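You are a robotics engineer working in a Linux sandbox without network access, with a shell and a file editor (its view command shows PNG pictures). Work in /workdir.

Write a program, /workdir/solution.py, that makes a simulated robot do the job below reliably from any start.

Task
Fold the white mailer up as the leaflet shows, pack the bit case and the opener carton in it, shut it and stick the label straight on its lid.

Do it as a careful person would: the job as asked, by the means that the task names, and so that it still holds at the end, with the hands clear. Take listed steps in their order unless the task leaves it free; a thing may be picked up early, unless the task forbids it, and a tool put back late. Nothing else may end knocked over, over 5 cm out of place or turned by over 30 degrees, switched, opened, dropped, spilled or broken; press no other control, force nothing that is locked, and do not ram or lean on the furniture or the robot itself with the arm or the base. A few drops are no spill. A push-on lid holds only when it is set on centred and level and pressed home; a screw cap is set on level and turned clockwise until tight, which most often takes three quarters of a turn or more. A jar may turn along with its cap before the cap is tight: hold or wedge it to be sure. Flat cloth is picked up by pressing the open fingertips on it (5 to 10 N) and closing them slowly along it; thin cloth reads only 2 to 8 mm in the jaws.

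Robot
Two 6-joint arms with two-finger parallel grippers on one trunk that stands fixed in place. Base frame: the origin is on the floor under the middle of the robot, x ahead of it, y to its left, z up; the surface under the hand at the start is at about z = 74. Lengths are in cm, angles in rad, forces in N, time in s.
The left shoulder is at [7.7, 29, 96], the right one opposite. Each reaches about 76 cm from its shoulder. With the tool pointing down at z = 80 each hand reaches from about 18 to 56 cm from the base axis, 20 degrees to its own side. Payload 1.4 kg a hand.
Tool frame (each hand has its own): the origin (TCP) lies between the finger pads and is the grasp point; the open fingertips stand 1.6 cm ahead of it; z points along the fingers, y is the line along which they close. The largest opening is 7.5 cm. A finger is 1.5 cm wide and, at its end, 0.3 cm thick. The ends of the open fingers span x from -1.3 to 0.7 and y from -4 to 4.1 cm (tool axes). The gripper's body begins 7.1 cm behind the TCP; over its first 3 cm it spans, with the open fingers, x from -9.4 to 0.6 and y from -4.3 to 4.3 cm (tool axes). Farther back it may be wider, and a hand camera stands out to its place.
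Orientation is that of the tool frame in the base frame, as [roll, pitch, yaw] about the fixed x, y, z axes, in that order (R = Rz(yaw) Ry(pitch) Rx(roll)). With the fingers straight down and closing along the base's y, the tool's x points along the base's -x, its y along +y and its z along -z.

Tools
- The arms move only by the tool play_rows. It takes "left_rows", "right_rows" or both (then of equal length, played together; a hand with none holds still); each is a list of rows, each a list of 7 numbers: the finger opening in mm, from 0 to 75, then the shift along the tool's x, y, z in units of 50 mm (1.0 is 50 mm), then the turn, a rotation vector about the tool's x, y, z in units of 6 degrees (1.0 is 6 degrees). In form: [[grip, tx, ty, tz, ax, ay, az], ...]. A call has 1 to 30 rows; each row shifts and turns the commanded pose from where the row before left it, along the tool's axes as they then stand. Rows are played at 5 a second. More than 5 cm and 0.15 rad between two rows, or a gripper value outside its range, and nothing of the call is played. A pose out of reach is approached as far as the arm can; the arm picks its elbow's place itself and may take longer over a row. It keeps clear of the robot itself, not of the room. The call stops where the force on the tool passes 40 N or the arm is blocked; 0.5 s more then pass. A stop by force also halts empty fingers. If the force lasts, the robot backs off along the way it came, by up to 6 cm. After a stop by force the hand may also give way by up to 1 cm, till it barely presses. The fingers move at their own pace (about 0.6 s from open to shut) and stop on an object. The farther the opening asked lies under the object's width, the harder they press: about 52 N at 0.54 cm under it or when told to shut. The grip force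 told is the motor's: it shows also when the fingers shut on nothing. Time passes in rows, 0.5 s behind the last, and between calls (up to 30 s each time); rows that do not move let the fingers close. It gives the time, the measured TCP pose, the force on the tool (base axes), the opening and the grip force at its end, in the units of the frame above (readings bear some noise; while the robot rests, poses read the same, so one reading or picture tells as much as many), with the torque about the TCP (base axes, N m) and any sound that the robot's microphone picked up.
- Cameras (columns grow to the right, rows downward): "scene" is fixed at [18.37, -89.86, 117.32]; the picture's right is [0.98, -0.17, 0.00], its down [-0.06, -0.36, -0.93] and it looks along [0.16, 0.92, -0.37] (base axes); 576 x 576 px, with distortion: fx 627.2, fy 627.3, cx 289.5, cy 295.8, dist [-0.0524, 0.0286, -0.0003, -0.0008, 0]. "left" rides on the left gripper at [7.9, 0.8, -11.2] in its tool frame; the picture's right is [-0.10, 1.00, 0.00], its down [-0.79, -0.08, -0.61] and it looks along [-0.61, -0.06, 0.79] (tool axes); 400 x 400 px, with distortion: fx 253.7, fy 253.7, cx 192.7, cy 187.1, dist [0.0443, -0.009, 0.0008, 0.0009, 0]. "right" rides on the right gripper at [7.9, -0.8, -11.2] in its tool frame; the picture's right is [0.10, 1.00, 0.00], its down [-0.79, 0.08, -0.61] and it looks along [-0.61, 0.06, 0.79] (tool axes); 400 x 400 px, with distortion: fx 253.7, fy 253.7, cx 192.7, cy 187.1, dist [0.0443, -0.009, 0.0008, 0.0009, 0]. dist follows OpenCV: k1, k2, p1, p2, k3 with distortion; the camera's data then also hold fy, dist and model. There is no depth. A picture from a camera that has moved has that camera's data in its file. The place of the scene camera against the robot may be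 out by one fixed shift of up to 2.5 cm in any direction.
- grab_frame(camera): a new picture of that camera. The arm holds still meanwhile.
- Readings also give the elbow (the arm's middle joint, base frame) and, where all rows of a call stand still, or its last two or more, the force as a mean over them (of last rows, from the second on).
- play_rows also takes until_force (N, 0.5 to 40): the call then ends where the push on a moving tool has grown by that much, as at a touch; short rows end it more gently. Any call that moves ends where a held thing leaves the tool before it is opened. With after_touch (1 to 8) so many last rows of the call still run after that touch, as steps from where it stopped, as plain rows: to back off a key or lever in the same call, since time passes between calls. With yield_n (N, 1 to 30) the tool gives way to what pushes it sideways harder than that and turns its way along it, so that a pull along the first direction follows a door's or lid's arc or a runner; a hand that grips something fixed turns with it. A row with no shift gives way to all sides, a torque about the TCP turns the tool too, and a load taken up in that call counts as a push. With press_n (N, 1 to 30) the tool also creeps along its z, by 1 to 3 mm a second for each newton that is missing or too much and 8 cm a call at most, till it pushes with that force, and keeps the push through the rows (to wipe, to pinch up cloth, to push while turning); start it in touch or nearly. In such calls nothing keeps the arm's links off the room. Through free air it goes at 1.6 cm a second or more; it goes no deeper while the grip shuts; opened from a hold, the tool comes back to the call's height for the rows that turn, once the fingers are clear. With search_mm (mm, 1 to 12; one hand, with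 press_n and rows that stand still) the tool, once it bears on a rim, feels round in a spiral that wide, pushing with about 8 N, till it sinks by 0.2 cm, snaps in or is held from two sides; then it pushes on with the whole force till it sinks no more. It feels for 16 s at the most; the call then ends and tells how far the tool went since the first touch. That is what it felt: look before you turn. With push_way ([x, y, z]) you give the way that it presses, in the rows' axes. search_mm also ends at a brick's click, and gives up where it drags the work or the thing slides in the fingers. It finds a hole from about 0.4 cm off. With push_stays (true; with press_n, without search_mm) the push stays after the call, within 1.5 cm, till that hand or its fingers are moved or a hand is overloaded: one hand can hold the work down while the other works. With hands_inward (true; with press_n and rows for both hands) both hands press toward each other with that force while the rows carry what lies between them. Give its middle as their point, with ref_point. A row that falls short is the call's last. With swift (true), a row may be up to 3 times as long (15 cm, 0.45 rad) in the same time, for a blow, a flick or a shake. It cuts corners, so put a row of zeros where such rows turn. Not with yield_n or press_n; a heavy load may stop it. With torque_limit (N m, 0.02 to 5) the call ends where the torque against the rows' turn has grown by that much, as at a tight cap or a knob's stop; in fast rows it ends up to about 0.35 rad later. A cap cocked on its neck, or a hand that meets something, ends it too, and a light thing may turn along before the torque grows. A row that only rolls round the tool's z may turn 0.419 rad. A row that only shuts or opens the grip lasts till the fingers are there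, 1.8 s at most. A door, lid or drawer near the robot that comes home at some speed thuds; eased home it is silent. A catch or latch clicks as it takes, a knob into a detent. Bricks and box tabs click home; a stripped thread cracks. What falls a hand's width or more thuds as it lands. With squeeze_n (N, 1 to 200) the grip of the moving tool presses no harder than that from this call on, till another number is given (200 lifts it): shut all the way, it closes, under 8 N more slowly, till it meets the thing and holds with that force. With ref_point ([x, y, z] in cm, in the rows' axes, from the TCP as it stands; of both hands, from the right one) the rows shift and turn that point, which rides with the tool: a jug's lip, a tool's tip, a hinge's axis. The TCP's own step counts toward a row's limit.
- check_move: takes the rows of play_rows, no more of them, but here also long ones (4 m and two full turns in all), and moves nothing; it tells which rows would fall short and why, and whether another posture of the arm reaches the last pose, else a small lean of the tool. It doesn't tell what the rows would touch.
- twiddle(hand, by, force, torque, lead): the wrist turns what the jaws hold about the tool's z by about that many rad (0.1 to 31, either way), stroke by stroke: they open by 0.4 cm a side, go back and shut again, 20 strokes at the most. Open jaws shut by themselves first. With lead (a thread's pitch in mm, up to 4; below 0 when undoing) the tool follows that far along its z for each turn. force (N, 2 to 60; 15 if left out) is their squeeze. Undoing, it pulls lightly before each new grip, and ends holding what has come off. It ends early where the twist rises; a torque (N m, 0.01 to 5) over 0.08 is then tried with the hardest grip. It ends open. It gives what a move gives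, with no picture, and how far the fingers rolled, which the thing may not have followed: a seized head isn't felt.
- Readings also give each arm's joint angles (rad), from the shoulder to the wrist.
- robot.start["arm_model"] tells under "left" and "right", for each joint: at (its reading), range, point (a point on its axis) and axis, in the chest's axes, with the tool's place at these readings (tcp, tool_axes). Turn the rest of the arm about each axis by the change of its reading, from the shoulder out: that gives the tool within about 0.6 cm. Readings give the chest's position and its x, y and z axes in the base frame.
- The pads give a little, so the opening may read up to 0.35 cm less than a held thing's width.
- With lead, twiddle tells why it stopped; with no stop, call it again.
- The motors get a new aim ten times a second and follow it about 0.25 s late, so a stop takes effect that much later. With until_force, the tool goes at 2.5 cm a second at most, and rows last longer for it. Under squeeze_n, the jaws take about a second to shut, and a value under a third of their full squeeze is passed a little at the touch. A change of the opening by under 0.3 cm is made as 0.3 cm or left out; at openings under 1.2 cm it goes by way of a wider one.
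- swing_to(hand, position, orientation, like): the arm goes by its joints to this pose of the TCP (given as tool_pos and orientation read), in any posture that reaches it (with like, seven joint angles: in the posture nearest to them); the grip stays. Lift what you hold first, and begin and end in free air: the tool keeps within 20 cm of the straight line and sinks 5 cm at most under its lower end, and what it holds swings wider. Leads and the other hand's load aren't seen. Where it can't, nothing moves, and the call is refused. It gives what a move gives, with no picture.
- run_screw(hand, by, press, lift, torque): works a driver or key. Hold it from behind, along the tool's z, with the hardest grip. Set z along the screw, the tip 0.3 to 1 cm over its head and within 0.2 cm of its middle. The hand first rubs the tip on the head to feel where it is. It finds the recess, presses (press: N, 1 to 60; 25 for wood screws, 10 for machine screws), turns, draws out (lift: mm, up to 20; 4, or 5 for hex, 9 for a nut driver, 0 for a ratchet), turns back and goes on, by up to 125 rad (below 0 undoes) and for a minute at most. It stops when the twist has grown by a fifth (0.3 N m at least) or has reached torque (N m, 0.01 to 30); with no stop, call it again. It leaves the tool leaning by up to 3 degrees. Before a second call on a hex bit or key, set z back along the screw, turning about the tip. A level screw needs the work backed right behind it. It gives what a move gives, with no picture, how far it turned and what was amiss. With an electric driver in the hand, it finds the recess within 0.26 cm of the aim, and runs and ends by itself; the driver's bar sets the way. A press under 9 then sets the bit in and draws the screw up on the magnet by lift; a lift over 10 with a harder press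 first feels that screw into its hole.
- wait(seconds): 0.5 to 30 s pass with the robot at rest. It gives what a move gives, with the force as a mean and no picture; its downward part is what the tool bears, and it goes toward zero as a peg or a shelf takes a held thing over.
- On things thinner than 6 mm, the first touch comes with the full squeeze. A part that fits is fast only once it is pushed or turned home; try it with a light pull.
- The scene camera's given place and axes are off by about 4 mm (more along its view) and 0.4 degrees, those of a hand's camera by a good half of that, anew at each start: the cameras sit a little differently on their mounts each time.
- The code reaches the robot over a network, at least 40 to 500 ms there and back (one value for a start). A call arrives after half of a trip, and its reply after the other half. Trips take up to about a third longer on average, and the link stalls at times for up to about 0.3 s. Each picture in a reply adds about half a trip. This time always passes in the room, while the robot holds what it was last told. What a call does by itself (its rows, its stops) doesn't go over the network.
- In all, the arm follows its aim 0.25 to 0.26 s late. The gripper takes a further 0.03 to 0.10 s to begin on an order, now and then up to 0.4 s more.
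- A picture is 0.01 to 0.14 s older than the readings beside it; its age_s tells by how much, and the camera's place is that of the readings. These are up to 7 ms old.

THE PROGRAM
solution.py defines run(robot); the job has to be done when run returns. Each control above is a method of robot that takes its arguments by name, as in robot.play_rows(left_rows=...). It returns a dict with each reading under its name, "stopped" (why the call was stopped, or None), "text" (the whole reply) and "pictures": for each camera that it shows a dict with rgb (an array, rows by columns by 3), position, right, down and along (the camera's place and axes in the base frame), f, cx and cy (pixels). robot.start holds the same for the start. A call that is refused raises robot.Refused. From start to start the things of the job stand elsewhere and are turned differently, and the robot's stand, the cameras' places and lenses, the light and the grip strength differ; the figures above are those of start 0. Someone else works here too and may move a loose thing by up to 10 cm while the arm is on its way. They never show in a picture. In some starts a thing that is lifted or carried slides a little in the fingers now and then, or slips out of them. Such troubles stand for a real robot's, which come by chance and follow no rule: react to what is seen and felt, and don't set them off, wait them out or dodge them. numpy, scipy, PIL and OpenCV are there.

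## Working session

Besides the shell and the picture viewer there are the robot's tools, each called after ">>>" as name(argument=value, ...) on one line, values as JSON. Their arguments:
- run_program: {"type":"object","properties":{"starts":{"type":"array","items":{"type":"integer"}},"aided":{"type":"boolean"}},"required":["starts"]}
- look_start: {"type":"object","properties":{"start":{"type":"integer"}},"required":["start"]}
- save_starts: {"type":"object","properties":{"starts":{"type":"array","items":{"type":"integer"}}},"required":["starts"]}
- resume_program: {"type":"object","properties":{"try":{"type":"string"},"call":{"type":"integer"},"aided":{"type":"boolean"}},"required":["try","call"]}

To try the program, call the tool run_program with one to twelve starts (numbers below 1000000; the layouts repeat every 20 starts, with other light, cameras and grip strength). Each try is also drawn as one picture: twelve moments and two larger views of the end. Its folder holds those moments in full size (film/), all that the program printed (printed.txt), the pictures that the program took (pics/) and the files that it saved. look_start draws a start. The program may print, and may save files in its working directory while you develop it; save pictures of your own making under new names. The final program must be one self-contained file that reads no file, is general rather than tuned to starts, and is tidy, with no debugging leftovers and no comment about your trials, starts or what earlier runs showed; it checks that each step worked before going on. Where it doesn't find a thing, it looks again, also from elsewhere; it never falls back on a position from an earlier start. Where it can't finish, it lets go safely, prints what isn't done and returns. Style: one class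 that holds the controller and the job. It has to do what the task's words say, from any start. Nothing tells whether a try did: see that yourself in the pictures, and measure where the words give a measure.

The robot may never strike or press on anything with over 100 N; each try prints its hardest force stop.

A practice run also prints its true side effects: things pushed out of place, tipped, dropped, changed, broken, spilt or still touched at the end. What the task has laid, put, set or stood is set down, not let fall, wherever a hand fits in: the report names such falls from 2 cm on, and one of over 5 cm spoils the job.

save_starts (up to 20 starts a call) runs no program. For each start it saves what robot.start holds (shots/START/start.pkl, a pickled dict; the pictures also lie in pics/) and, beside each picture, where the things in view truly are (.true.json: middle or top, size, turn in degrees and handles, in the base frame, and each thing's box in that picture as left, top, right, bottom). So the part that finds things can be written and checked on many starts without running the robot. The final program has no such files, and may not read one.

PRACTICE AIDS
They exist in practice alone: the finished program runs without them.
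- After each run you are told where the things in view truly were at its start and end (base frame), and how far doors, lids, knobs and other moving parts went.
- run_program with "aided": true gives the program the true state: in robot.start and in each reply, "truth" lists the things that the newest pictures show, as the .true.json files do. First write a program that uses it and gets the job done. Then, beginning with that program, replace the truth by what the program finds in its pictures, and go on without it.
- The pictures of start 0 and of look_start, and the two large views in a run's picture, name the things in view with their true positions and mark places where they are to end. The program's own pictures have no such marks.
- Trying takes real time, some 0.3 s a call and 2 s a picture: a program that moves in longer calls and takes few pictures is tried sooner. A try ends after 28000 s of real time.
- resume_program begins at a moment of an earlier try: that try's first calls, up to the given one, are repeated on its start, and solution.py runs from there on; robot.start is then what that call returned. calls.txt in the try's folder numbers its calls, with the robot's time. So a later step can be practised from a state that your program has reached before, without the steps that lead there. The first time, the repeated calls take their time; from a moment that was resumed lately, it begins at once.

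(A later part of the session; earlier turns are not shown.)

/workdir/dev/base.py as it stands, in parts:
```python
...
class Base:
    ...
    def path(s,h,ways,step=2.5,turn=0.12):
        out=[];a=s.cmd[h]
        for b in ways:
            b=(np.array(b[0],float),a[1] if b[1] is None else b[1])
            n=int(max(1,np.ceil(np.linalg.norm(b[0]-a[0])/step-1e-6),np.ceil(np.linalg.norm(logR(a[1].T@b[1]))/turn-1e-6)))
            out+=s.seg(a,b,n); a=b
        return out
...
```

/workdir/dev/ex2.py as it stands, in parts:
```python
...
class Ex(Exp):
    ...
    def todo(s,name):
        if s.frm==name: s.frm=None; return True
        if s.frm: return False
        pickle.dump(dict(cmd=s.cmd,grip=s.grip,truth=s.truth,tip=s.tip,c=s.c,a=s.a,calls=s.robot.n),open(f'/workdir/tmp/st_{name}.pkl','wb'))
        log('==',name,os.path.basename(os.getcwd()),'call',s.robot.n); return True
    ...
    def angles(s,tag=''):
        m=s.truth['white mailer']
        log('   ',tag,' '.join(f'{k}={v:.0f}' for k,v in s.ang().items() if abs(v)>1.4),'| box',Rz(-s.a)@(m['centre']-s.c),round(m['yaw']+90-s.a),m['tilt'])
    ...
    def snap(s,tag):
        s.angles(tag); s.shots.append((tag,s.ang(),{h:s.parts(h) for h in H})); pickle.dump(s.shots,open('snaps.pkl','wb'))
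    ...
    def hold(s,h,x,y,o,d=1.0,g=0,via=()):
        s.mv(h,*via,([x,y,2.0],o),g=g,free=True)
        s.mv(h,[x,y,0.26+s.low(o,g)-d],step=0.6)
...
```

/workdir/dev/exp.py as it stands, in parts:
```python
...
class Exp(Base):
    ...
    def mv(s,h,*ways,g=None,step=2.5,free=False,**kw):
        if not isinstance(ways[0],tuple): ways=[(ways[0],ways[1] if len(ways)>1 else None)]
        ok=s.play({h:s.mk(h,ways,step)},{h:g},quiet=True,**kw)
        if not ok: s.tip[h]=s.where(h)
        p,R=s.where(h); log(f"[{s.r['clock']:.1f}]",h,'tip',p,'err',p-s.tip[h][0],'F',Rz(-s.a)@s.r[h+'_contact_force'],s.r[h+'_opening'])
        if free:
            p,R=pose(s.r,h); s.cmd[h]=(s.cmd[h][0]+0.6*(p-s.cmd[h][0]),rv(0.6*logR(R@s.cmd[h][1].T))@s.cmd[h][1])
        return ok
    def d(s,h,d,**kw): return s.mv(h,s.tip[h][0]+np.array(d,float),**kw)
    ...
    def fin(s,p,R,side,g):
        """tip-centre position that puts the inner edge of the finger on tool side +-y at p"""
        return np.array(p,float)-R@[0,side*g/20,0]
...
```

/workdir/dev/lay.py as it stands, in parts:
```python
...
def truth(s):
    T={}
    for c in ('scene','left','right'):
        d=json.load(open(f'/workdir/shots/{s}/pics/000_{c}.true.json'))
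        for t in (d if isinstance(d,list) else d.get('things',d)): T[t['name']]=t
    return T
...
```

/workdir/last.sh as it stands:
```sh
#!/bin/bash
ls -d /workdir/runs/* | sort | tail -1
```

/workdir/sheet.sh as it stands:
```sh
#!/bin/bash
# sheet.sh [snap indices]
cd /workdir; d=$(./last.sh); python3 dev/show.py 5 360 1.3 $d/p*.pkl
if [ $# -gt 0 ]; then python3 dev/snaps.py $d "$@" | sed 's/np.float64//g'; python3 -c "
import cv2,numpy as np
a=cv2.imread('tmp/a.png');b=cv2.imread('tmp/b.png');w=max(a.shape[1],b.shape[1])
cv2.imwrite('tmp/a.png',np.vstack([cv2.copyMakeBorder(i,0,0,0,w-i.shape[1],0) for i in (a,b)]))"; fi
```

```bash
cd /workdir; cat dev/vis.py dev/flat.py dev/cal6.py dev/cal5.py dev/cal4.py dev/edge.py dev/lay.py dev/show.py dev/snaps.py; cat runs/018_start11/log.txt
```

```text
import numpy as np,cv2
from kin import *
def camK(P): return np.array([[P['f'],0,P['cx']],[0,P.get('fy',P['f']),P['cy']],[0,0,1.]])
def camR(P):
    u,_,v=np.linalg.svd(np.array([P['right'],P['down'],P['along']]).T); return u@v
def proj(P,X,R=None,t=None):
    R=camR(P) if R is None else R; t=np.array(P['position']) if t is None else t
    Y=(np.asarray(X,float)-t)@R
    x,y=Y[...,0]/Y[...,2],Y[...,1]/Y[...,2]; r2=x*x+y*y
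    k1,k2,p1,p2,k3=P.get('dist',[0]*5); d=1+k1*r2+k2*r2*r2+k3*r2**3
    return np.stack([P['f']*(x*d+2*p1*x*y+p2*(r2+2*x*x))+P['cx'],P.get('fy',P['f'])*(y*d+p1*(r2+2*y*y)+2*p2*x*y)+P['cy']],-1)
def ray(P,uv,R=None):
    R=camR(P) if R is None else R
    n=cv2.undistortPoints(np.asarray(uv,float).reshape(-1,1,2),camK(P),np.array(P.get('dist',[0.]*5),float)).reshape(-1,2)
    return np.c_[n,np.ones(len(n))]@R.T
def ortho(P,c,a,xr,yr,z=0.25,s=20,R=None,t=None):
    xs=np.arange(xr[1],xr[0],-1/s); ys=np.arange(yr[1],yr[0],-1/s)
    X,Y=np.meshgrid(xs,ys,indexing='ij')
    W=np.stack([X,Y,np.full_like(X,z)],-1)@Rz(a).T+c
    uv=proj(P,W,R,t).astype(np.float32)
    return cv2.remap(P['rgb'],uv[...,0],uv[...,1],cv2.INTER_CUBIC)
import numpy as np,cv2
from vis import *
from scipy.optimize import least_squares
from scipy.ndimage import map_coordinates
TH=0.26
OUT=[(-11.6,0),(-11.6,9.0),(-11.45,9.05),(-11.35,11.3),(-9.95,13.75),(-6.1,13.75),(-5.75,13.4),(-5.55,13.4),(-5.55,15.5),(-5.2,15.6),(-4.85,22.25),
(4.85,22.25),(5.2,15.6),(5.55,15.5),(5.55,13.4),(5.75,13.4),(6.1,13.75),(9.95,13.75),(11.4,11.4),(11.55,9.0),(12.05,9.0),(12.35,9.9),(13.1,11.0),(14.4,12.2),(16.5,13.5),(19.6,13.5),(21.55,8.25),(22.2,8.25),(22.2,7.75),(25.6,7.75),(26.7,7.45),(27.55,6.6),(27.85,5.5),(27.85,0)]
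POLY=np.array(OUT+[(x,-y) for x,y in OUT[::-1]])
def samples(poly,step=0.5,minl=1.0):
    P=[];N=[];I=[]
    for i,(a,b) in enumerate(zip(poly[:-1],poly[1:])):
        L=np.linalg.norm(b-a)
        if L<minl: continue
        t=(b-a)/L;n=np.array([-t[1],t[0]]);k=max(1,int((L-0.3)/step))
        for u in (np.arange(k)+.5)/k:
            p=a+t*(0.15+(L-0.3)*u)
            if p[0]<-11 and abs(p[1])<1.4: continue
            P.append(p);N.append(n);I.append(i)
    return np.array(P),np.array(N),np.array(I)
def classes(rgb):
    f=cv2.GaussianBlur(rgb.astype(np.float32),(0,0),0.8)+2
    ch=np.log(f[...,2]/f[...,0]); v=f.mean(2)
    lit=v>45
    w=np.percentile(ch[lit],12)
    wood=(ch<w+0.22)&lit
    w=np.median(ch[wood]); vw=np.median(v[wood])
    wood=(np.abs(ch-w)<0.2)&(v>0.4*vw)
    card=(ch>w+0.3)&(v>0.85*vw)
    return ch,v,wood,card,w,vw
def coarse(P,c,a,span=7,turn=10):
    ch,v,wood,card,w,vw=classes(P['rgb'])
    Q=dict(P,rgb=card.astype(np.float32)-wood)
    s=3
    o=ortho(Q,c,a,(-16-span,32+span),(-27-span,27+span),s=s)
    best=None
    for d in np.arange(-turn,turn+.1,2):
        T=np.zeros((48*s,54*s),np.uint8); p=POLY@Rz(d)[:2,:2].T
        cv2.fillPoly(T,[np.round(np.c_[27-p[:,1],32-p[:,0]]*s*8).astype(np.int32)],1,shift=3)
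        T=T.astype(np.float32)*2-cv2.dilate(T,np.ones((4*s+1,4*s+1),np.uint8))
        m=cv2.matchTemplate(o,T,cv2.TM_CCORR); i,j=np.unravel_index(m.argmax(),m.shape)
        if best is None or m[i,j]>best[0]: best=(m[i,j],span-i/s,span-j/s,d)
    return c+Rz(a)@[best[1],best[2],0],a+best[3]
def edges(P,cl,W,Wn,R,t,rg):
    ch,v,wood,card,w,vw=cl
    img=P['rgb'][...,1].astype(np.float32)*0.5+P['rgb'][...,2]*0.5
    Wt=np.cross(Wn,[0,0,1.])
    uv=proj(P,W,R,t); tt=proj(P,W+0.05*Wt,R,t)-uv; tt/=np.linalg.norm(tt,axis=1)[:,None]; n=tt[:,::-1]*[1,-1]; n*=np.sign(((proj(P,W+0.05*Wn,R,t)-uv)*n).sum(1))[:,None]
    d=np.arange(-rg-4,rg+4.01,0.25); S=uv[:,None]+d[None,:,None]*n[:,None]
    g=lambda im,o=0: map_coordinates(im.astype(np.float32),[S[...,1]+o*tt[:,1:],S[...,0]+o*tt[:,:1]],order=1,cval=np.nan)
    val=(g(img,-1)+g(img)+g(img,1))/3
    gr=val[:,12:-20]-val[:,20:-12]
    good=(g(card)[:,:-32]>0.5)&(g(ch)[:,32:]<w+0.3)&(g(v)[:,32:]>0.3*vw)
    gr=np.nan_to_num(np.where(good,gr,0))
    k=gr.argmax(1); ok=(gr.max(1)>12)&(k>0)&(k<gr.shape[1]-1)&(((W-t)@R)[:,2]>3)&np.isfinite(val).all(1)
    k=np.clip(k,1,gr.shape[1]-2); r=np.arange(len(k))
    den=gr[r,k-1]-2*gr[r,k]+gr[r,k+1]
    off=d[16:-16][k]+0.25*np.clip(0.5*(gr[r,k-1]-gr[r,k+1])/np.minimum(den,-1e-3),-.5,.5)
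    return uv+off[:,None]*n,n,ok
def fit(P,c,a,ranges=(12,8,4,3,2,2),poly=POLY):
    pts,nrm,I=samples(poly)
    c1,a1=coarse(P,c,a)
    R=Rz(a-a1)@camR(P); t=c+Rz(a-a1)@(np.array(P['position'])-c1)
    cl=classes(P['rgb'])
    W=np.c_[pts,np.full(len(pts),TH)]@Rz(a).T+c; Wn=np.c_[nrm,np.zeros(len(pts))]@Rz(a).T
    for rg in ranges:
        e,n,ok=edges(P,cl,W,Wn,R,t,rg)
        def res(x): return ((proj(P,W[ok],rv(x[3:])@R,t+x[:3])-e[ok])*n[ok]).sum(1)
        s=least_squares(lambda x:np.r_[res(x),x[:3]*0.1,x[3:]*2],np.zeros(6),loss='cauchy',f_scale=max(0.4,rg/4))
        R=rv(s.x[3:])@R;t=t+s.x[:3]
    return dict(R=R,t=t,ok=ok,r=res(np.zeros(6)),e=e,n=n,pts=pts,nrm=nrm,I=I)
import sys; sys.path.insert(0,'/workdir/dev')
from cal3 import *
M={}
for s in (0,3,11):
  for h in ('left','right'):
    S=[o for o in D if o['s']==s and o['h']==h]
    def model(x,o):
        p,R=afk(h,o['q']+x[:6]+x[12:18]*o['g']); c=np.array([35,0,74.]); Q=rv(x[21:24])
        return Q@(p-c)+c+x[18:21],Q@R
    def res(x):
        r=[]
        for o in S:
            p,R=model(x,o); Rc=R@rv(x[9:12])@o['mR']; t=p+R@(o['mt']+x[6:9])
            r.append(((proj(o['P'],o['W'],Rc,t)-o['e'][o['ok']])*o['n'][o['ok']]).sum(1)[::2])
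        return np.r_[np.concatenate(r),x[:6]*100,x[6:9]*25,x[9:12]*1000,x[12:18]*300,x[18:21]*3,x[21:]*300]
    x=least_squares(res,np.zeros(24),loss='soft_l1',f_scale=5).x; M[s,h]=x; print(s,h,np.degrees(x[:6]),x[6:9],x[18:21])
pickle.dump(M,open('/workdir/tmp/models.pkl','wb'))
import sys; sys.path.insert(0,'/workdir/dev')
from cal3 import *
for s in (0,3,11):
  for h in ('left','right'):
    S=[o for o in D if o['s']==s and o['h']==h]
    def run(name,model,n,reg=10,show=False):
        def res(x):
            r=[]
            for o in S:
                p,R=model(x,o); Rc=R@rv(x[9:12])@o['mR']; t=p+R@(o['mt']+x[6:9])
                r.append(((proj(o['P'],o['W'],Rc,t)-o['e'][o['ok']])*o['n'][o['ok']]).sum(1)[::2])
            return np.r_[np.concatenate(r),x[:6]*10,x[6:9]*10,x[9:12]*500,x[12:]*reg]
        sol=least_squares(res,np.zeros(12+n),loss='soft_l1'); x=sol.x
        E=[]
        for o in S:
            p,R=model(x,o); Rt=o['R']@(rv(x[9:12])@o['mR']).T; pt=o['t']-Rt@(o['mt']+x[6:9]); E.append(np.r_[pt-p,np.degrees(logR(Rt@R.T))])
            if show: print(E[-1],p,np.degrees(o['q']).round(0),o['ok'].sum())
        print('  ',name,'px',np.median(np.abs(sol.fun[:-12-n])).round(2),'sd',np.std(E,0),'off',np.degrees(x[:6]),'mount',x[6:9],np.degrees(x[9:12]),'\n        ',np.degrees(x[12:]))
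    print(s,h)
    def m1(x,o):
        p,R=afk(h,o['q']+x[:6]+x[12:18]*o['g']); c=np.array([35,0,74.]); Q=rv(x[21:24])
        return Q@(p-c)+c+x[18:21]*57.3,Q@R
    run('base',m1,12,show=(s,h)==(3,'right'))
    def m2(x,o):
        p,R=afk(h,o['q']+x[:6]+x[12:18]*o['g']); return p+R@x[18:21]*57.3,R@rv(x[21:24])
    run('tool',m2,12)
import sys; sys.path.insert(0,'/workdir/dev')
from cal3 import *
# direction of the last motion of each joint, from the path between successive pictures
for o in D:
    k=int(o['f'].split('/p')[-1][:2]); fs=glob.glob(o['f'].rsplit('/',1)[0]+f'/p{k-1:02d}*.pkl'); prev=pickle.load(open(fs[0],'rb'))['cmd'][o['h']]
    b=o['cmd'][o['h']]; w=logR(prev[1].T@b[1]); at=lambda u: aik(o['h'],prev[0]+(b[0]-prev[0])*u,prev[1]@rv(w*u))[0]
    o['dir']=np.tanh((at(1)-at(0.8))/0.01)
for s in (0,3,11):
  for h in ('left','right'):
    S=[o for o in D if o['s']==s and o['h']==h]
    def run(feat,n,reg=10):
        def model(x,o): return afk(h,o['q']+x[:6]+feat(x[12:],o))
        def res(x):
            r=[]
            for o in S:
                p,R=model(x,o); Rc=R@rv(x[9:12])@o['mR']; t=p+R@(o['mt']+x[6:9])
                r.append(((proj(o['P'],o['W'],Rc,t)-o['e'][o['ok']])*o['n'][o['ok']]).sum(1)[::2])
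            return np.r_[np.concatenate(r),x[:6]*10,x[6:9]*10,x[9:12]*500,x[12:]*reg]
        sol=least_squares(res,np.zeros(12+n),loss='soft_l1'); x=sol.x
        E=[]
        for o in S:
            p,R=model(x,o); Rt=o['R']@(rv(x[9:12])@o['mR']).T; pt=o['t']-Rt@(o['mt']+x[6:9]); E.append(np.r_[pt-p,np.degrees(logR(Rt@R.T))])
        print('  px',np.median(np.abs(sol.fun[:-12-n])).round(2),'sd',np.std(E,0),'off',np.degrees(x[:6]),'mount',x[6:9],np.degrees(x[9:12]),'\n        ',np.degrees(x[12:]))
    print(s,h)
    q0=np.mean([o['q'] for o in S],0)
    run(lambda x,o:x[:6]*o['dir']+x[6:]*o['g'],12)
    run(lambda x,o:x[:6]*(o['q']-q0)+x[6:]*o['g'],12)
    run(lambda x,o:x[:6]*(o['q']-q0)+x[6:12]*o['g']+x[12:]*o['dir'],18)
import sys; sys.path.insert(0,'/workdir/dev')
from vis import *
import pickle,json
ims=[]
for s in range(20):
    st=pickle.load(open(f'/workdir/shots/{s}/start.pkl','rb'))
    T={t['name']:t for c in ('scene','left','right') for t in (lambda d:d if isinstance(d,list) else d.get('things',d))(json.load(open(f'/workdir/shots/{s}/pics/000_{c}.true.json')))}
    m=T['white mailer']; c=np.array([*m['centre'][:2],74]); a=(m['yaw']+180)%180-90
    o=ortho(st['pictures']['scene'],np.array([0,0,74.]),0,(0,70),(-45,35),z=0,s=4.5)
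    o=o[:,:,::-1].copy()
    for x in range(10,40,10): cv2.line(o,(0,int((70-x)*4.5)),(12,int((70-x)*4.5)),(0,0,255),1)
    cv2.putText(o,f'{s} x{c[0]:.0f} y{c[1]:.0f} a{a:.0f}',(3,14),0,0.5,(0,255,255),1); ims.append(o)
cv2.imwrite('/workdir/tmp/a.png',np.vstack([np.hstack(ims[i:i+5]) for i in range(0,20,5)]))
import sys; sys.path.insert(0,'/workdir/dev')
from flat import *
import pickle,json,glob
def truth(s):
    T={}
    for c in ('scene','left','right'):
        d=json.load(open(f'/workdir/shots/{s}/pics/000_{c}.true.json'))
        for t in (d if isinstance(d,list) else d.get('things',d)): T[t['name']]=t
    return T
def rect(t):
    a,b=t['size'][:2]; return np.array([[a,b,0],[a,-b,0],[-a,-b,0],[-a,b,0]])/2@Rz(t['yaw']).T+t['centre']
if __name__=='__main__':
  ims=[]
  for s in range(20):
    T=truth(s); m=T['white mailer']; c=np.array([*m['centre'][:2],74]); a=(m['yaw']+180)%180-90
    im=np.full((260,380,3),255,np.uint8); k=3.2
    px=lambda P:np.c_[190-P[:,1]*k,260-P[:,0]*k].astype(np.int32)
    cv2.polylines(im,[px(np.c_[POLY,np.zeros(len(POLY))]@Rz(a).T+c)],True,(0,0,0))
    txt=[]
    for n,col in (('bit case',(0,150,0)),('opener carton',(0,100,255)),('label',(255,0,0))):
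        if n in T:
            cv2.polylines(im,[px(rect(T[n]))],True,col); txt.append((n[:3],((T[n]['centre']-c)@Rz(a))[:2].round(),round(T[n]['yaw']-a)))
    if 'label' in T:
        l=T['label']; f=dict(size=[12,11.8],yaw=l['yaw'],centre=np.array(l['centre'])+Rz(l['yaw'])@[0,4.3,0]); cv2.polylines(im,[px(rect(f))],True,(80,80,80))
    cv2.line(im,(0,int(260-14*k)),(380,int(260-14*k)),(0,0,255)); cv2.line(im,(0,int(260-38*k)),(380,int(260-38*k)),(200,200,255)); cv2.line(im,(190,0),(190,260),(200,200,255))
    cv2.putText(im,f'{s} x{c[0]:.0f} y{c[1]:.0f} a{a:.0f}',(3,14),0,0.5,(0,0,0),1); cv2.rectangle(im,(0,0),(379,259),(0,0,0)); ims.append(im); print(s,c[:2],a,*txt)
  cv2.imwrite('/workdir/tmp/a.png',np.vstack([np.hstack(ims[i:i+5]) for i in range(0,20,5)]))
import sys,glob,pickle,cv2,numpy as np
def load(f):
    if f.endswith('.pkl'):
        d=pickle.load(open(f,'rb')); im=d['pic']['rgb'][:,:,::-1].copy(); hand=d['cam']!='scene'
    else: im=cv2.imread(f); hand=('left' in f or 'right' in f)
    if hand: im=cv2.rotate(im,cv2.ROTATE_180)
    return im
def sheet(fs,out,cols=3,size=500,gain=1.0):
    ims=[]
    for f in fs:
        im=load(f)
        if gain!=1: im=(255*(im/255.)**(1/gain)).astype(np.uint8)
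        im=cv2.resize(im,(size,int(size*im.shape[0]/im.shape[1])),interpolation=cv2.INTER_CUBIC if size>im.shape[1] else cv2.INTER_AREA)
        cv2.putText(im,f.split('/')[-1].rsplit('.',1)[0],(3,14),0,0.5,(0,255,255),1); ims.append(im)
    while len(ims)%cols: ims.append(np.zeros_like(ims[0]))
    cv2.imwrite(out,np.vstack([np.hstack(ims[i:i+cols]) for i in range(0,len(ims),cols)]))
if __name__=='__main__':
    cols,size,gain=int(sys.argv[1]),int(sys.argv[2]),float(sys.argv[3])
    sheet(sys.argv[4:],'/workdir/tmp/a.png',cols,size,gain)
import sys,pickle; sys.path.insert(0,'/workdir/dev')
from bm import *
S=pickle.load(open(sys.argv[1]+'/snaps.pkl','rb')); sel=[int(a) for a in sys.argv[2:]] or range(len(S))
rows=[]
for i in sel:
    tag,A,Hn=S[i]
    print(i,tag,{h:clear(p,A) for h,p in Hn.items()},hh(Hn['left'],Hn['right']))
    im=render([(p,(235,235,235)) for p in panels(A).values()]+[(p,(80,160,255)) for p in Hn['left']]+[(p,(255,170,90)) for p in Hn['right']],k=6.5,size=360)
    cv2.putText(im,f'{i} {tag}',(3,14),0,0.5,(0,0,0),1); rows.append(im)
cv2.imwrite('/workdir/tmp/b.png',np.vstack(rows))
== wing 018_start11 call 0
[2.3] left tip [13.84 18.06 10.21] err [-0.16  0.06  0.21] F [-0.02 -0.4   1.4 ] 4.51
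[7.9] right tip [15.49  2.    2.2 ] err [-0.01 -0.    0.2 ] F [-9.21 -4.15  1.4 ] 0.0
[9.6] right tip [15.61  2.23  0.06] err [0.11 0.23 0.79] F [-6.42 -4.29  7.8 ] 0.0
[11.5] left tip [18.56 12.03  1.84] err [ 0.12 -0.01  0.11] F [-1.4   0.07  1.7 ] 4.51
[13.1] left tip [18.42 12.08  0.27] err [-0.02  0.04  0.43] F [-6.88  2.54 10.6 ] 4.51
z -0.15
[15.2] left tip [18.33 11.25  0.22] err [-0.1   1.41 -0.17] F [-5.8   6.29  4.6 ] 4.53
    pushed  | box [0.11 0.19 0.2 ] 0 0
[18.2] left tip [18.38 10.06  3.72] err [-0.06  1.56 -0.52] F [-2.01  3.9  -1.6 ] 4.53
    lifted Lwing=39 | box [0.11 0.19 0.2 ] 0 0
[19.3] left tip [18.54 12.65  5.39] err [ 0.11  0.05 -0.35] F [ 2.17 -0.61 -2.2 ] 4.51
    released Lwing=14 | box [0.11 0.19 0.2 ] 0 0
== lid 018_start11 call 9
[22.8] left tip [18.56 15.15  0.98] err [ 0.06  0.15 -0.22] F [-6.09 -1.6   1.3 ] 0.0
[23.9] right tip [13.56  2.05  2.96] err [ 0.06  0.05 -0.31] F [ 6.99  3.66 -1.3 ] 0.0
[27.2] right tip [-3.09 -5.89  2.01] err [-0.09  0.11  0.01] F [ 0.09 -0.3   2.2 ] 0.0
[28.9] right tip [-3.16 -5.9   0.1 ] err [-0.16  0.1   0.77] F [-0.87 -5.56 18.6 ] 0.0
[31.8] left tip [18.55  7.81  2.09] err [ 0.25  0.31 -0.41] F [ 7.28  3.45 -3.4 ] 0.0
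    under back=2 Lwing=53 | box [ 0.59 -0.13  0.1 ] -5 0
[33.7] left tip [17.46  7.95  5.73] err [ 0.21  0.45 -0.77] F [ 7.26  1.15 -5.3 ] 0.0
    at 30 back=16 lid=6 Lwing=53 | box [ 0.79 -0.14  0.2 ] -6 0
[35.2] left tip [18.94  7.73  2.06] err [ 0.14  0.23 -0.19] F [-5.29  2.36  2.3 ] 0.0
       rel back=2 Lwing=51 | box [ 0.79 -0.14  0.1 ] -6 0
[37.4] left tip [14.36  7.6   9.58] err [-0.    0.1  -0.37] F [ 5.86  1.11 -0.8 ] 0.0
    at 50 Lwing=33 | box [ 0.79 -0.14  0.1 ] -6 0
[39.5] left tip [18.77  7.4   2.29] err [-0.03 -0.1   0.03] F [-6.73 -0.37  2.2 ] 0.0
       rel Lwing=33 | box [ 0.79 -0.14  0.1 ] -6 0
[42.2] left tip [10.4   7.62 12.23] err [-0.04  0.12  0.02] F [ 5.63  0.53 -1.2 ] 0.0
    at 70 Lwing=33 | box [ 0.79 -0.14  0.1 ] -6 0
[44.4] left tip [17.5   7.47  6.29] err [ 0.02 -0.03  0.19] F [-7.42 -0.24  1.1 ] 0.0
       rel Lwing=33 | box [ 0.79 -0.14  0.1 ] -6 0
[47.1] left tip [ 5.89  7.29 12.87] err [-0.11 -0.21 -0.13] F [ 5.12  0.25 -1.4 ] 0.0
    at 90 Lwing=33 | box [ 0.79 -0.14  0.1 ] -6 0
[49.3] left tip [14.78  7.22  9.62] err [ 0.08 -0.28 -0.04] F [-6.03 -0.51  0.9 ] 0.0
       rel Lwing=33 | box [ 0.79 -0.14  0.1 ] -6 0
[52.0] left tip [ 2.65  7.45 12.52] err [ 0.01 -0.05 -0.03] F [ 3.85  1.01 -0.5 ] 0.0
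    at 105 Lwing=33 | box [ 0.79 -0.14  0.1 ] -6 0
[54.2] left tip [11.9   7.41 11.61] err [-0.01 -0.09  0.03] F [-6.19 -1.6   0.9 ] 0.0
       rel Lwing=33 | box [ 0.79 -0.14  0.1 ] -6 0
[56.3] left tip [ 0.4   7.46 11.7 ] err [-0.1  -0.04 -0.08] F [ 4.43  0.48 -0.8 ] 0.0
    at 115 Lwing=33 | box [ 0.79 -0.14  0.1 ] -6 0
[58.5] left tip [ 9.7   7.54 12.5 ] err [-0.1   0.04  0.07] F [-5.34 -0.74  1.  ] 0.0
       rel Lwing=33 | box [ 0.79 -0.14  0.1 ] -6 0
== end 018_start11 call 29
```

View /workdir/start0/pics/000_scene.png

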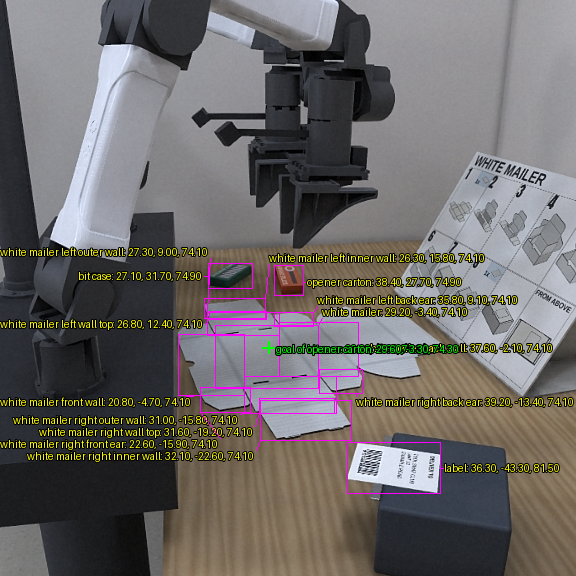

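```bash
cd /workdir; python3 dev/lay.py >/dev/null; python3 -c "
import sys; sys.path.insert(0,'dev')
from lay import *
T=truth(11)
for k,v in T.items(): print(v)
" | cut -c1-330
```

```text
{'name': 'white mailer', 'centre': [37.8, 2.7, 74.1], 'size': [18.6, 10.8, 0.3], 'yaw': -87.0, 'tilt': 0, 'foot_top_z': [74.0, 74.3], 'box': [393, 178, 407, 197]}
{'name': 'bit case', 'centre': [37.4, 34.9, 74.9], 'size': [10.0, 4.8, 1.9], 'yaw': -164.0, 'tilt': 0, 'foot_top_z': [74.0, 75.9]}
{'name': 'white mailer inside', 'top': [38.2, 2.7, 74.3], 'size': [14.2, 8.1], 'yaw': -87.0}
{'name': 'opener carton', 'centre': [54.1, 35.6, 74.9], 'size': [12.8, 4.2, 1.8], 'yaw': -175.0, 'tilt': 0, 'foot_top_z': [74.0, 75.8]}
{'name': 'label', 'centre': [50.2, -30.5, 81.5], 'size': [5.8, 8.0, 0.0], 'yaw': -74.0, 'tilt': 0, 'foot_top_z': [81.4, 81.6], 'box': [226, 228, 254, 266]}
{'name': 'white mailer left inner wall', 'centre': [36.9, 22.1, 74.1], 'handles': [[36.7, 24.4, 74.1]], 'moves': 'turns', 'axis': [1.0, 0.05, 0.0], 'pivot': [37.0, 19.0, 74.1], 'now': 0.0, 'shut_open': [90.0, 0.0]}
{'name': 'white mailer left wall top', 'centre': [37.0, 18.6, 74.1], 'moves': 'turns', 'axis': [1.0, 0.05, 0.0], 'pivot': [37.0, 18.3, 74.1], 'now': 0.0, 'shut_open': [90.0, 0.0]}
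{'name': 'white mailer left outer wall', 'centre': [37.2, 15.1, 74.1], 'moves': 'turns', 'axis': [1.0, 0.05, 0.0], 'pivot': [37.3, 12.0, 74.1], 'now': -0.0, 'shut_open': [90.0, 0.0]}
{'name': 'white mailer left front ear', 'centre': [28.8, 13.6, 74.1], 'handles': [[29.1, 15.5, 74.1]], 'moves': 'turns', 'axis': [1.0, 0.05, 0.0], 'pivot': [28.7, 11.2, 74.1], 'now': -0.0, 'shut_open': [90.0, 0.0]}
{'name': 'white mailer left back ear', 'centre': [45.6, 14.4, 74.1], 'handles': [[45.2, 16.2, 74.1]], 'moves': 'turns', 'axis': [1.0, 0.05, 0.0], 'pivot': [46.0, 12.0, 74.1], 'now': 0.0, 'shut_open': [90.0, 0.0]}
{'name': 'white mailer left lid wing', 'centre': [54.2, 14.0, 74.1], 'handles': [[55.2, 16.3, 74.1]], 'moves': 'turns', 'axis': [1.0, 0.05, 0.0], 'pivot': [54.1, 11.6, 74.1], 'now': 0.0, 'shut_open': [90.0, 0.0]}
{'name': 'white mailer front wall', 'centre': [29.3, 2.3, 74.1], 'moves': 'turns', 'axis': [-0.05, 1.0, 0.0], 'pivot': [32.4, 2.4, 74.1], 'now': 0.0, 'shut_open': [90.0, 0.0]}
{'name': 'white mailer back wall', 'centre': [46.3, 3.1, 74.1], 'moves': 'turns', 'axis': [0.05, -1.0, 0.0], 'pivot': [43.2, 2.9, 74.1], 'now': -0.0, 'shut_open': [90.0, 0.0], 'box': [374, 197, 407, 225]}
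{'name': 'label feeder', 'centre': [54.3, -29.3, 77.7], 'size': [12.0, 11.8, 7.5], 'yaw': -74.0, 'tilt': 0, 'foot_top_z': [74.0, 81.5], 'box': [204, 209, 254, 287]}
{'name': 'white mailer right inner wall', 'centre': [38.7, -16.7, 74.1], 'handles': [[38.8, -19.1, 74.1]], 'moves': 'turns', 'axis': [-1.0, -0.05, 0.0], 'pivot': [38.5, -13.6, 74.1], 'now': 0.0, 'shut_open': [90.0, 0.0], 'box': [315, 133, 386, 193]}
{'name': 'white mailer lid', 'centre': [54.7, 3.5, 74.1], 'moves': 'turns', 'axis': [0.05, -1.0, 0.0], 'pivot': [49.5, 3.2, 74.1], 'now': -0.0, 'shut_open': [90.0, 0.0], 'box': [357, 224, 408, 263]}
```

View /workdir/tmp/a.png

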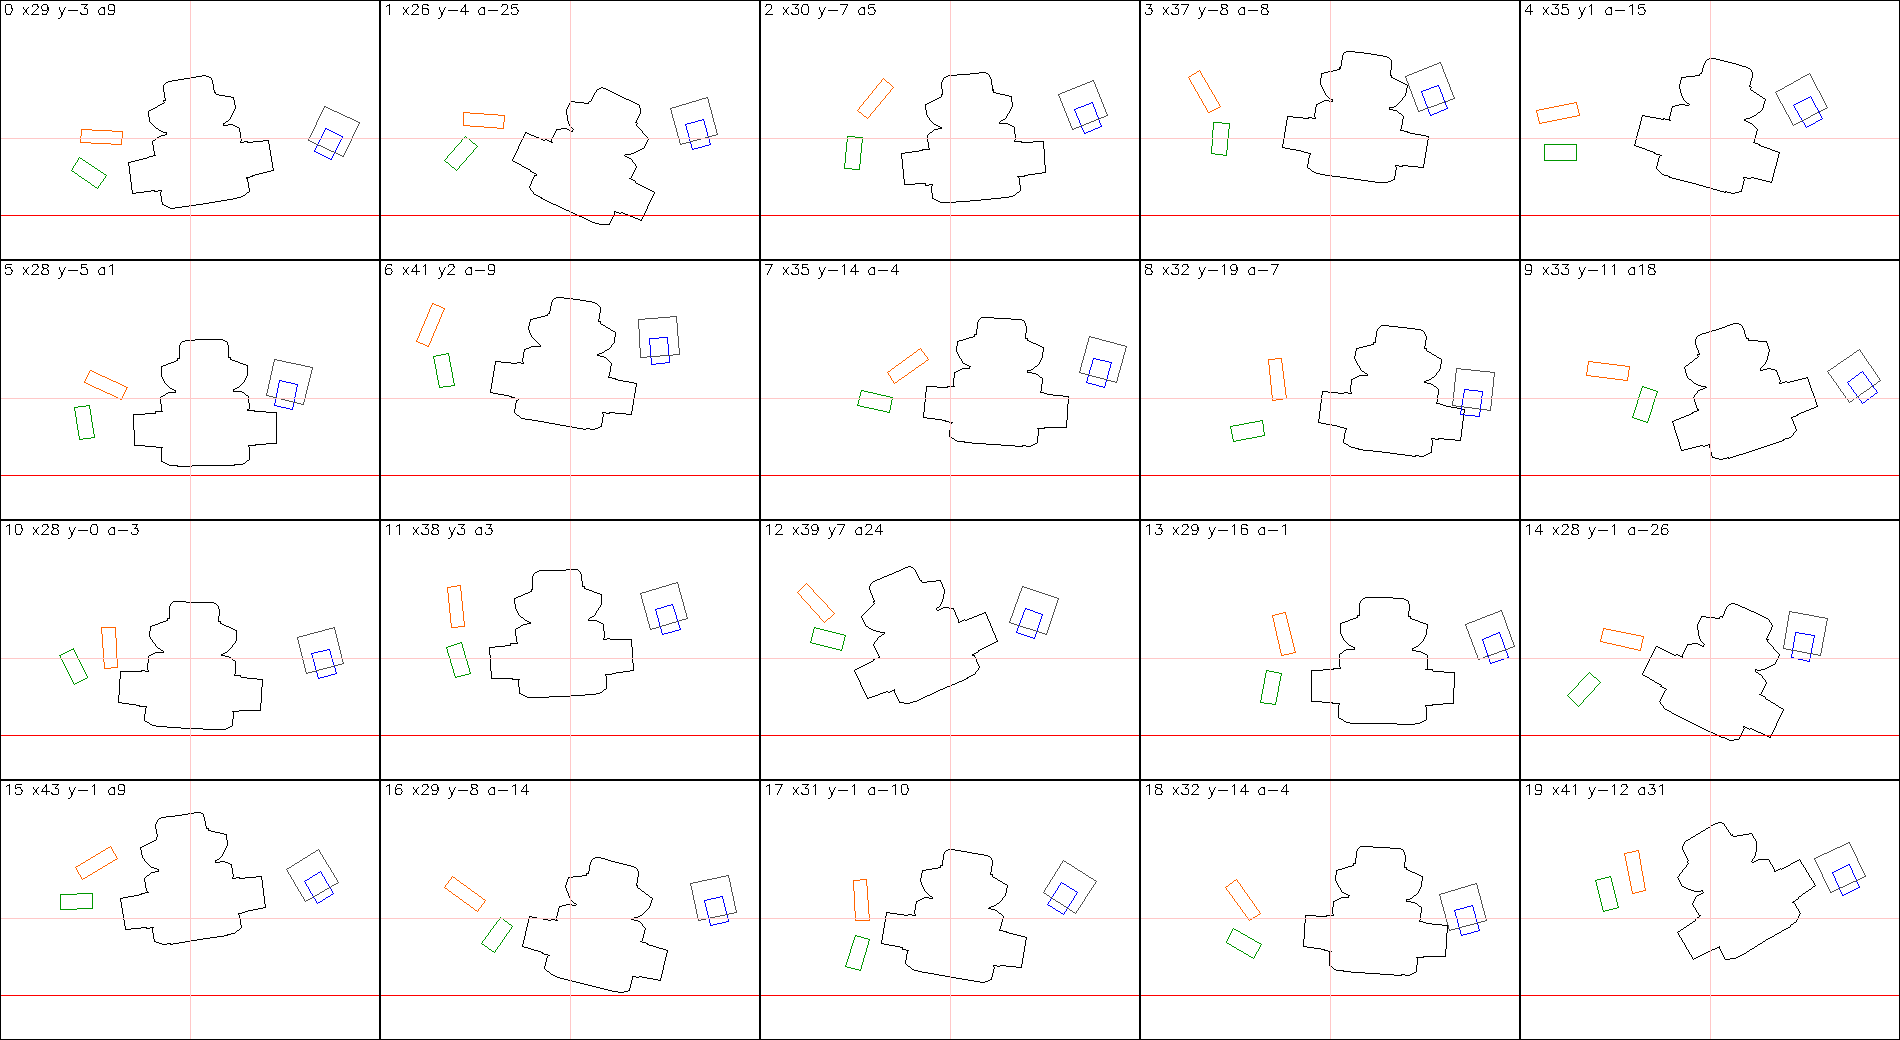

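```bash
cd /workdir; cat > solution.py <<'EOF'
import sys; sys.path.insert(0,'/workdir/dev')
from ex2 import *
def run(robot):
    b=Ex(robot,11,'lid'); L,R=H
    if b.todo('wing'): pass
    if b.todo('lid'):
        o=ori(0,0,-70); F=lambda p,o=o:b.fin(p,o,1,75)
        b.mv(L,([18.5,15,8],None),(F([17.5,16,5]),o),(F([17.5,15,1.5]),o),g=75,free=True)
        b.d(R,[-2,0,4]); b.hold(R,-3,-5,ori(90,30,15),d=1.4,via=[([-3,-5,6],ori(90,30,15))])
        b.mv(L,(F([17.5,15,0.3]),o),(F([17.5,10.5,0.3]),o),step=0.7); b.snap('under'); b.pic(L)
        def at(a,r=12):
            o=ori(0,max(0,a-20)*0.6,-70); a=np.radians(a)
            return F([5.4+r*np.cos(a)+0.3*np.sin(a),9.5,r*np.sin(a)+0.3],o),o
        a0=8
        for a in (30,60,80):
            b.mv(L,*[at(x) for x in np.linspace(a0,a,5)],step=2); b.snap(f'at {a}')
            b.mv(L,*[at(x) for x in np.linspace(a,max(8,a-42),4)],step=2); b.angles('   rel'); a0=max(8,a-42)
        b.pic(L); b.pic(R)
    b.todo('front')
    b.pic('scene')
EOF
```

```text
(no output)
```

>>> resume_program(try="018_start11", call=9, aided=true)

```text
start 11: the program ran to its end; ended at 46 s after 15 calls; force stops 0; side effects: swap box is still touched; swap box left dust is still touched; picture: runs/019_start11/film.png
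truly, at the start (base frame, cm): white mailer middle [37.8, 2.7, 74.1], turned -87.0 degrees; bit case middle [37.4, 34.9, 74.9], turned -164.0 degrees; white mailer inside top [38.2, 2.7, 74.3], turned -87.0 degrees; opener carton middle [54.1, 35.6, 74.9], turned -175.0 degrees; label middle [50.2, -30.5, 81.5], turned -74.0 degrees; white mailer left inner wall middle [36.9, 22.1, 74.1], turned to 0.0 degrees (shut 90.0, open 0.0); white mailer left wall top middle [37.0, 18.6, 74.1], turned to 0.0 degrees (shut 90.0, open 0.0); white mailer left outer wall middle [37.2, 15.1, 74.1], turned to -0.0 degrees (shut 90.0, open 0.0); white mailer left front ear middle [28.8, 13.6, 74.1], turned to -0.0 degrees (shut 90.0, open 0.0); white mailer left back ear middle [45.6, 14.4, 74.1], turned to 0.0 degrees (shut 90.0, open 0.0); white mailer left lid wing middle [54.2, 14.0, 74.1], turned to 0.0 degrees (shut 90.0, open 0.0); white mailer front wall middle [29.3, 2.3, 74.1], turned to 0.0 degrees (shut 90.0, open 0.0); white mailer back wall middle [46.3, 3.1, 74.1], turned to -0.0 degrees (shut 90.0, open 0.0); label feeder middle [54.3, -29.3, 77.7], turned -74.0 degrees; white mailer right inner wall middle [38.7, -16.7, 74.1], turned to 0.0 degrees (shut 90.0, open 0.0); white mailer lid middle [54.7, 3.5, 74.1], turned to -0.0 degrees (shut 90.0, open 0.0)
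truly, at the end (base frame, cm): white mailer middle [37.0, 3.4, 74.1], turned -82.0 degrees; bit case middle [37.4, 34.9, 74.9], turned -164.0 degrees; white mailer inside top [37.4, 3.4, 74.3], turned -82.0 degrees; opener carton middle [54.1, 35.6, 74.9], turned -175.0 degrees; label middle [50.2, -30.5, 81.5], turned -74.0 degrees; white mailer left lid wing middle [49.7, 15.6, 81.7], turned to 16.2 degrees (shut 90.0, open 0.0); white mailer right outer wall middle [38.7, -9.0, 74.2], turned to 0.2 degrees (shut 90.0, open 0.0); white mailer right front ear middle [30.2, -9.0, 74.2], turned to 0.0 degrees (shut 90.0, open 0.0); white mailer front wall middle [28.6, 2.2, 74.2], turned to 0.6 degrees (shut 90.0, open 0.0); white mailer lid middle [51.4, 5.3, 81.2], turned to 2.2 degrees (shut 90.0, open 0.0); white mailer tuck flap middle [57.6, 6.1, 86.2], turned to 0.0 degrees (shut 90.0, open 0.0); white mailer right wall top middle [39.1, -12.5, 74.2], turned to -0.0 degrees (shut 90.0, open 0.0); white mailer right back ear middle [46.3, -6.9, 75.9], turned to 0.0 degrees (shut 90.0, open 0.0); white mailer back wall middle [44.9, 4.4, 76.0], turned to 36.5 degrees (shut 90.0, open 0.0); white mailer left back ear middle [43.3, 15.7, 75.9], turned to 0.0 degrees (shut 90.0, open 0.0); white mailer right inner wall middle [39.6, -15.9, 74.2], turned to -0.0 degrees (shut 90.0, open 0.0)
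truly, parts that move: white mailer left inner wall turns from 90 (shut) to 0 (open) degrees: 0 at the start, 0 to 0 on the way, -0 at the end; white mailer left wall top turns from 90 (shut) to 0 (open) degrees: 0 at the start, 0 to 0 on the way, -0 at the end; white mailer left outer wall turns from 90 (shut) to 0 (open) degrees: -0 at the start, -0 to -0 on the way, 0 at the end; white mailer left front ear turns from 90 (shut) to 0 (open) degrees: -0 at the start, -0 to -0 on the way, 0 at the end; white mailer left back ear turns from 90 (shut) to 0 (open) degrees: 0 at the start, 0 to 0 on the way, 0 at the end; white mailer left lid wing turns from 90 (shut) to 0 (open) degrees: 0 at the start, 0 to 38.9 on the way, 16.2 at the end; white mailer front wall turns from 90 (shut) to 0 (open) degrees: 0 at the start, 0 to 0.6 on the way, 0.6 at the end; white mailer back wall turns from 90 (shut) to 0 (open) degrees: -0 at the start, -0 to 67.3 on the way, 36.5 at the end
```

```bash
cd /workdir; cat $(./last.sh)/log.txt; ./sheet.sh 0 3
```

```text
!!! reach left -0.4328338643179346 [ -6.79  90.07  13.76  88.46  19.02 -10.55]
[23.2] left cmd [55.3  19.26 80.04] err [-0.14  0.93  3.39] rot [ 4.3 -0.3  1.7] F [3.1, 0.4, -0.2] open 7.5 ["left hand out of reach, approached as far as the arm can: row 14 (row 14: the arm can't take that pose from th"]
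[23.2] left tip [18.13 14.72  8.29] err [0. 0. 0.] F [ 3.12  0.25 -0.2 ] 7.5
[24.3] right tip [13.65  2.06  3.  ] err [ 0.15  0.06 -0.27] F [ 6.52  2.28 -1.5 ] 0.0
[27.6] right tip [-3.06 -4.87  2.05] err [-0.06  0.13  0.05] F [-0.8  -0.06  2.3 ] 0.0
[29.4] right tip [-3.19 -4.95  0.06] err [-0.19  0.05  0.83] F [ 0.61 -6.04 21.1 ] 0.0
!!! reach left -0.3491687788726008 [-5.67 95.18 13.76 80.29 18.82 -7.31]
[31.5] left cmd [54.85 14.72 78.87] err [-0.16  4.94  1.25] rot [ 1.4 -0.1  1. ] F [3.7, 0.7, -1.5] open 7.5 ["left hand out of reach, approached as far as the arm can: row 6 (row 6: the arm can't take that pose from this"]
[31.5] left tip [17.63 14.2   5.03] err [0. 0. 0.] F [ 3.73  0.52 -1.5 ] 7.5
    under Lwing=14 | box [0.01 0.2  0.1 ] 0 0
[34.4] left tip [15.65  8.4   9.18] err [ 0.08  0.18 -0.62] F [ 7.51  4.04 -5.5 ] 7.5
    at 30 back=22 lid=6 Lwing=27 | box [0.11 0.19 0.2 ] 0 0
[35.9] left tip [17.42  8.06  5.56] err [ 0.1  -0.16  0.07] F [ 3.69  1.72 -0.8 ] 7.5
       rel back=8 Lwing=19 | box [0.11 0.19 0.1 ] 0 0
[38.5] left tip [10.38  8.44 13.29] err [ 0.15  0.22 -0.62] F [ 6.16  3.1  -4.3 ] 7.5
    at 60 back=52 lid=6 Lwing=23 | box [-0.18  0.41  0.2 ] 1 0
[40.6] left tip [16.96  8.01  7.71] err [ 0.05 -0.2   0.18] F [-8.96 -0.96  0.7 ] 7.5
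       rel back=20 Lwing=16 | box [-0.18  0.41  0.1 ] 1 0
[43.2] left tip [ 6.13  8.55 14.85] err [ 0.42  0.34 -0.12] F [ 5.92  2.41 -3.6 ] 7.5
    at 80 back=67 lid=6 Lwing=18 | box [-0.76  0.74  0.2 ] 5 0
[45.4] left tip [14.45  8.17 11.35] err [ 0.07 -0.04  0.2 ] F [-5.36 -1.14  1.8 ] 7.5
       rel back=37 lid=2 Lwing=16 | box [-0.76  0.74  0.1 ] 5 0
== front 019_start11 call 23
0 under {'left': {}, 'right': {'base': ('tip', (-0.2))}} (9,)
3 at 80 {'left': {'Lwing': ('mid', (-0.5))}, 'right': {'base': ('tip', (-0.2)), 'lid': ('j5', (0.3)), 'tuck': ('j5', (0.6)), 'Rwing': ('j5', (0.4))}} ((7.8), 'tip', 'fin')
```

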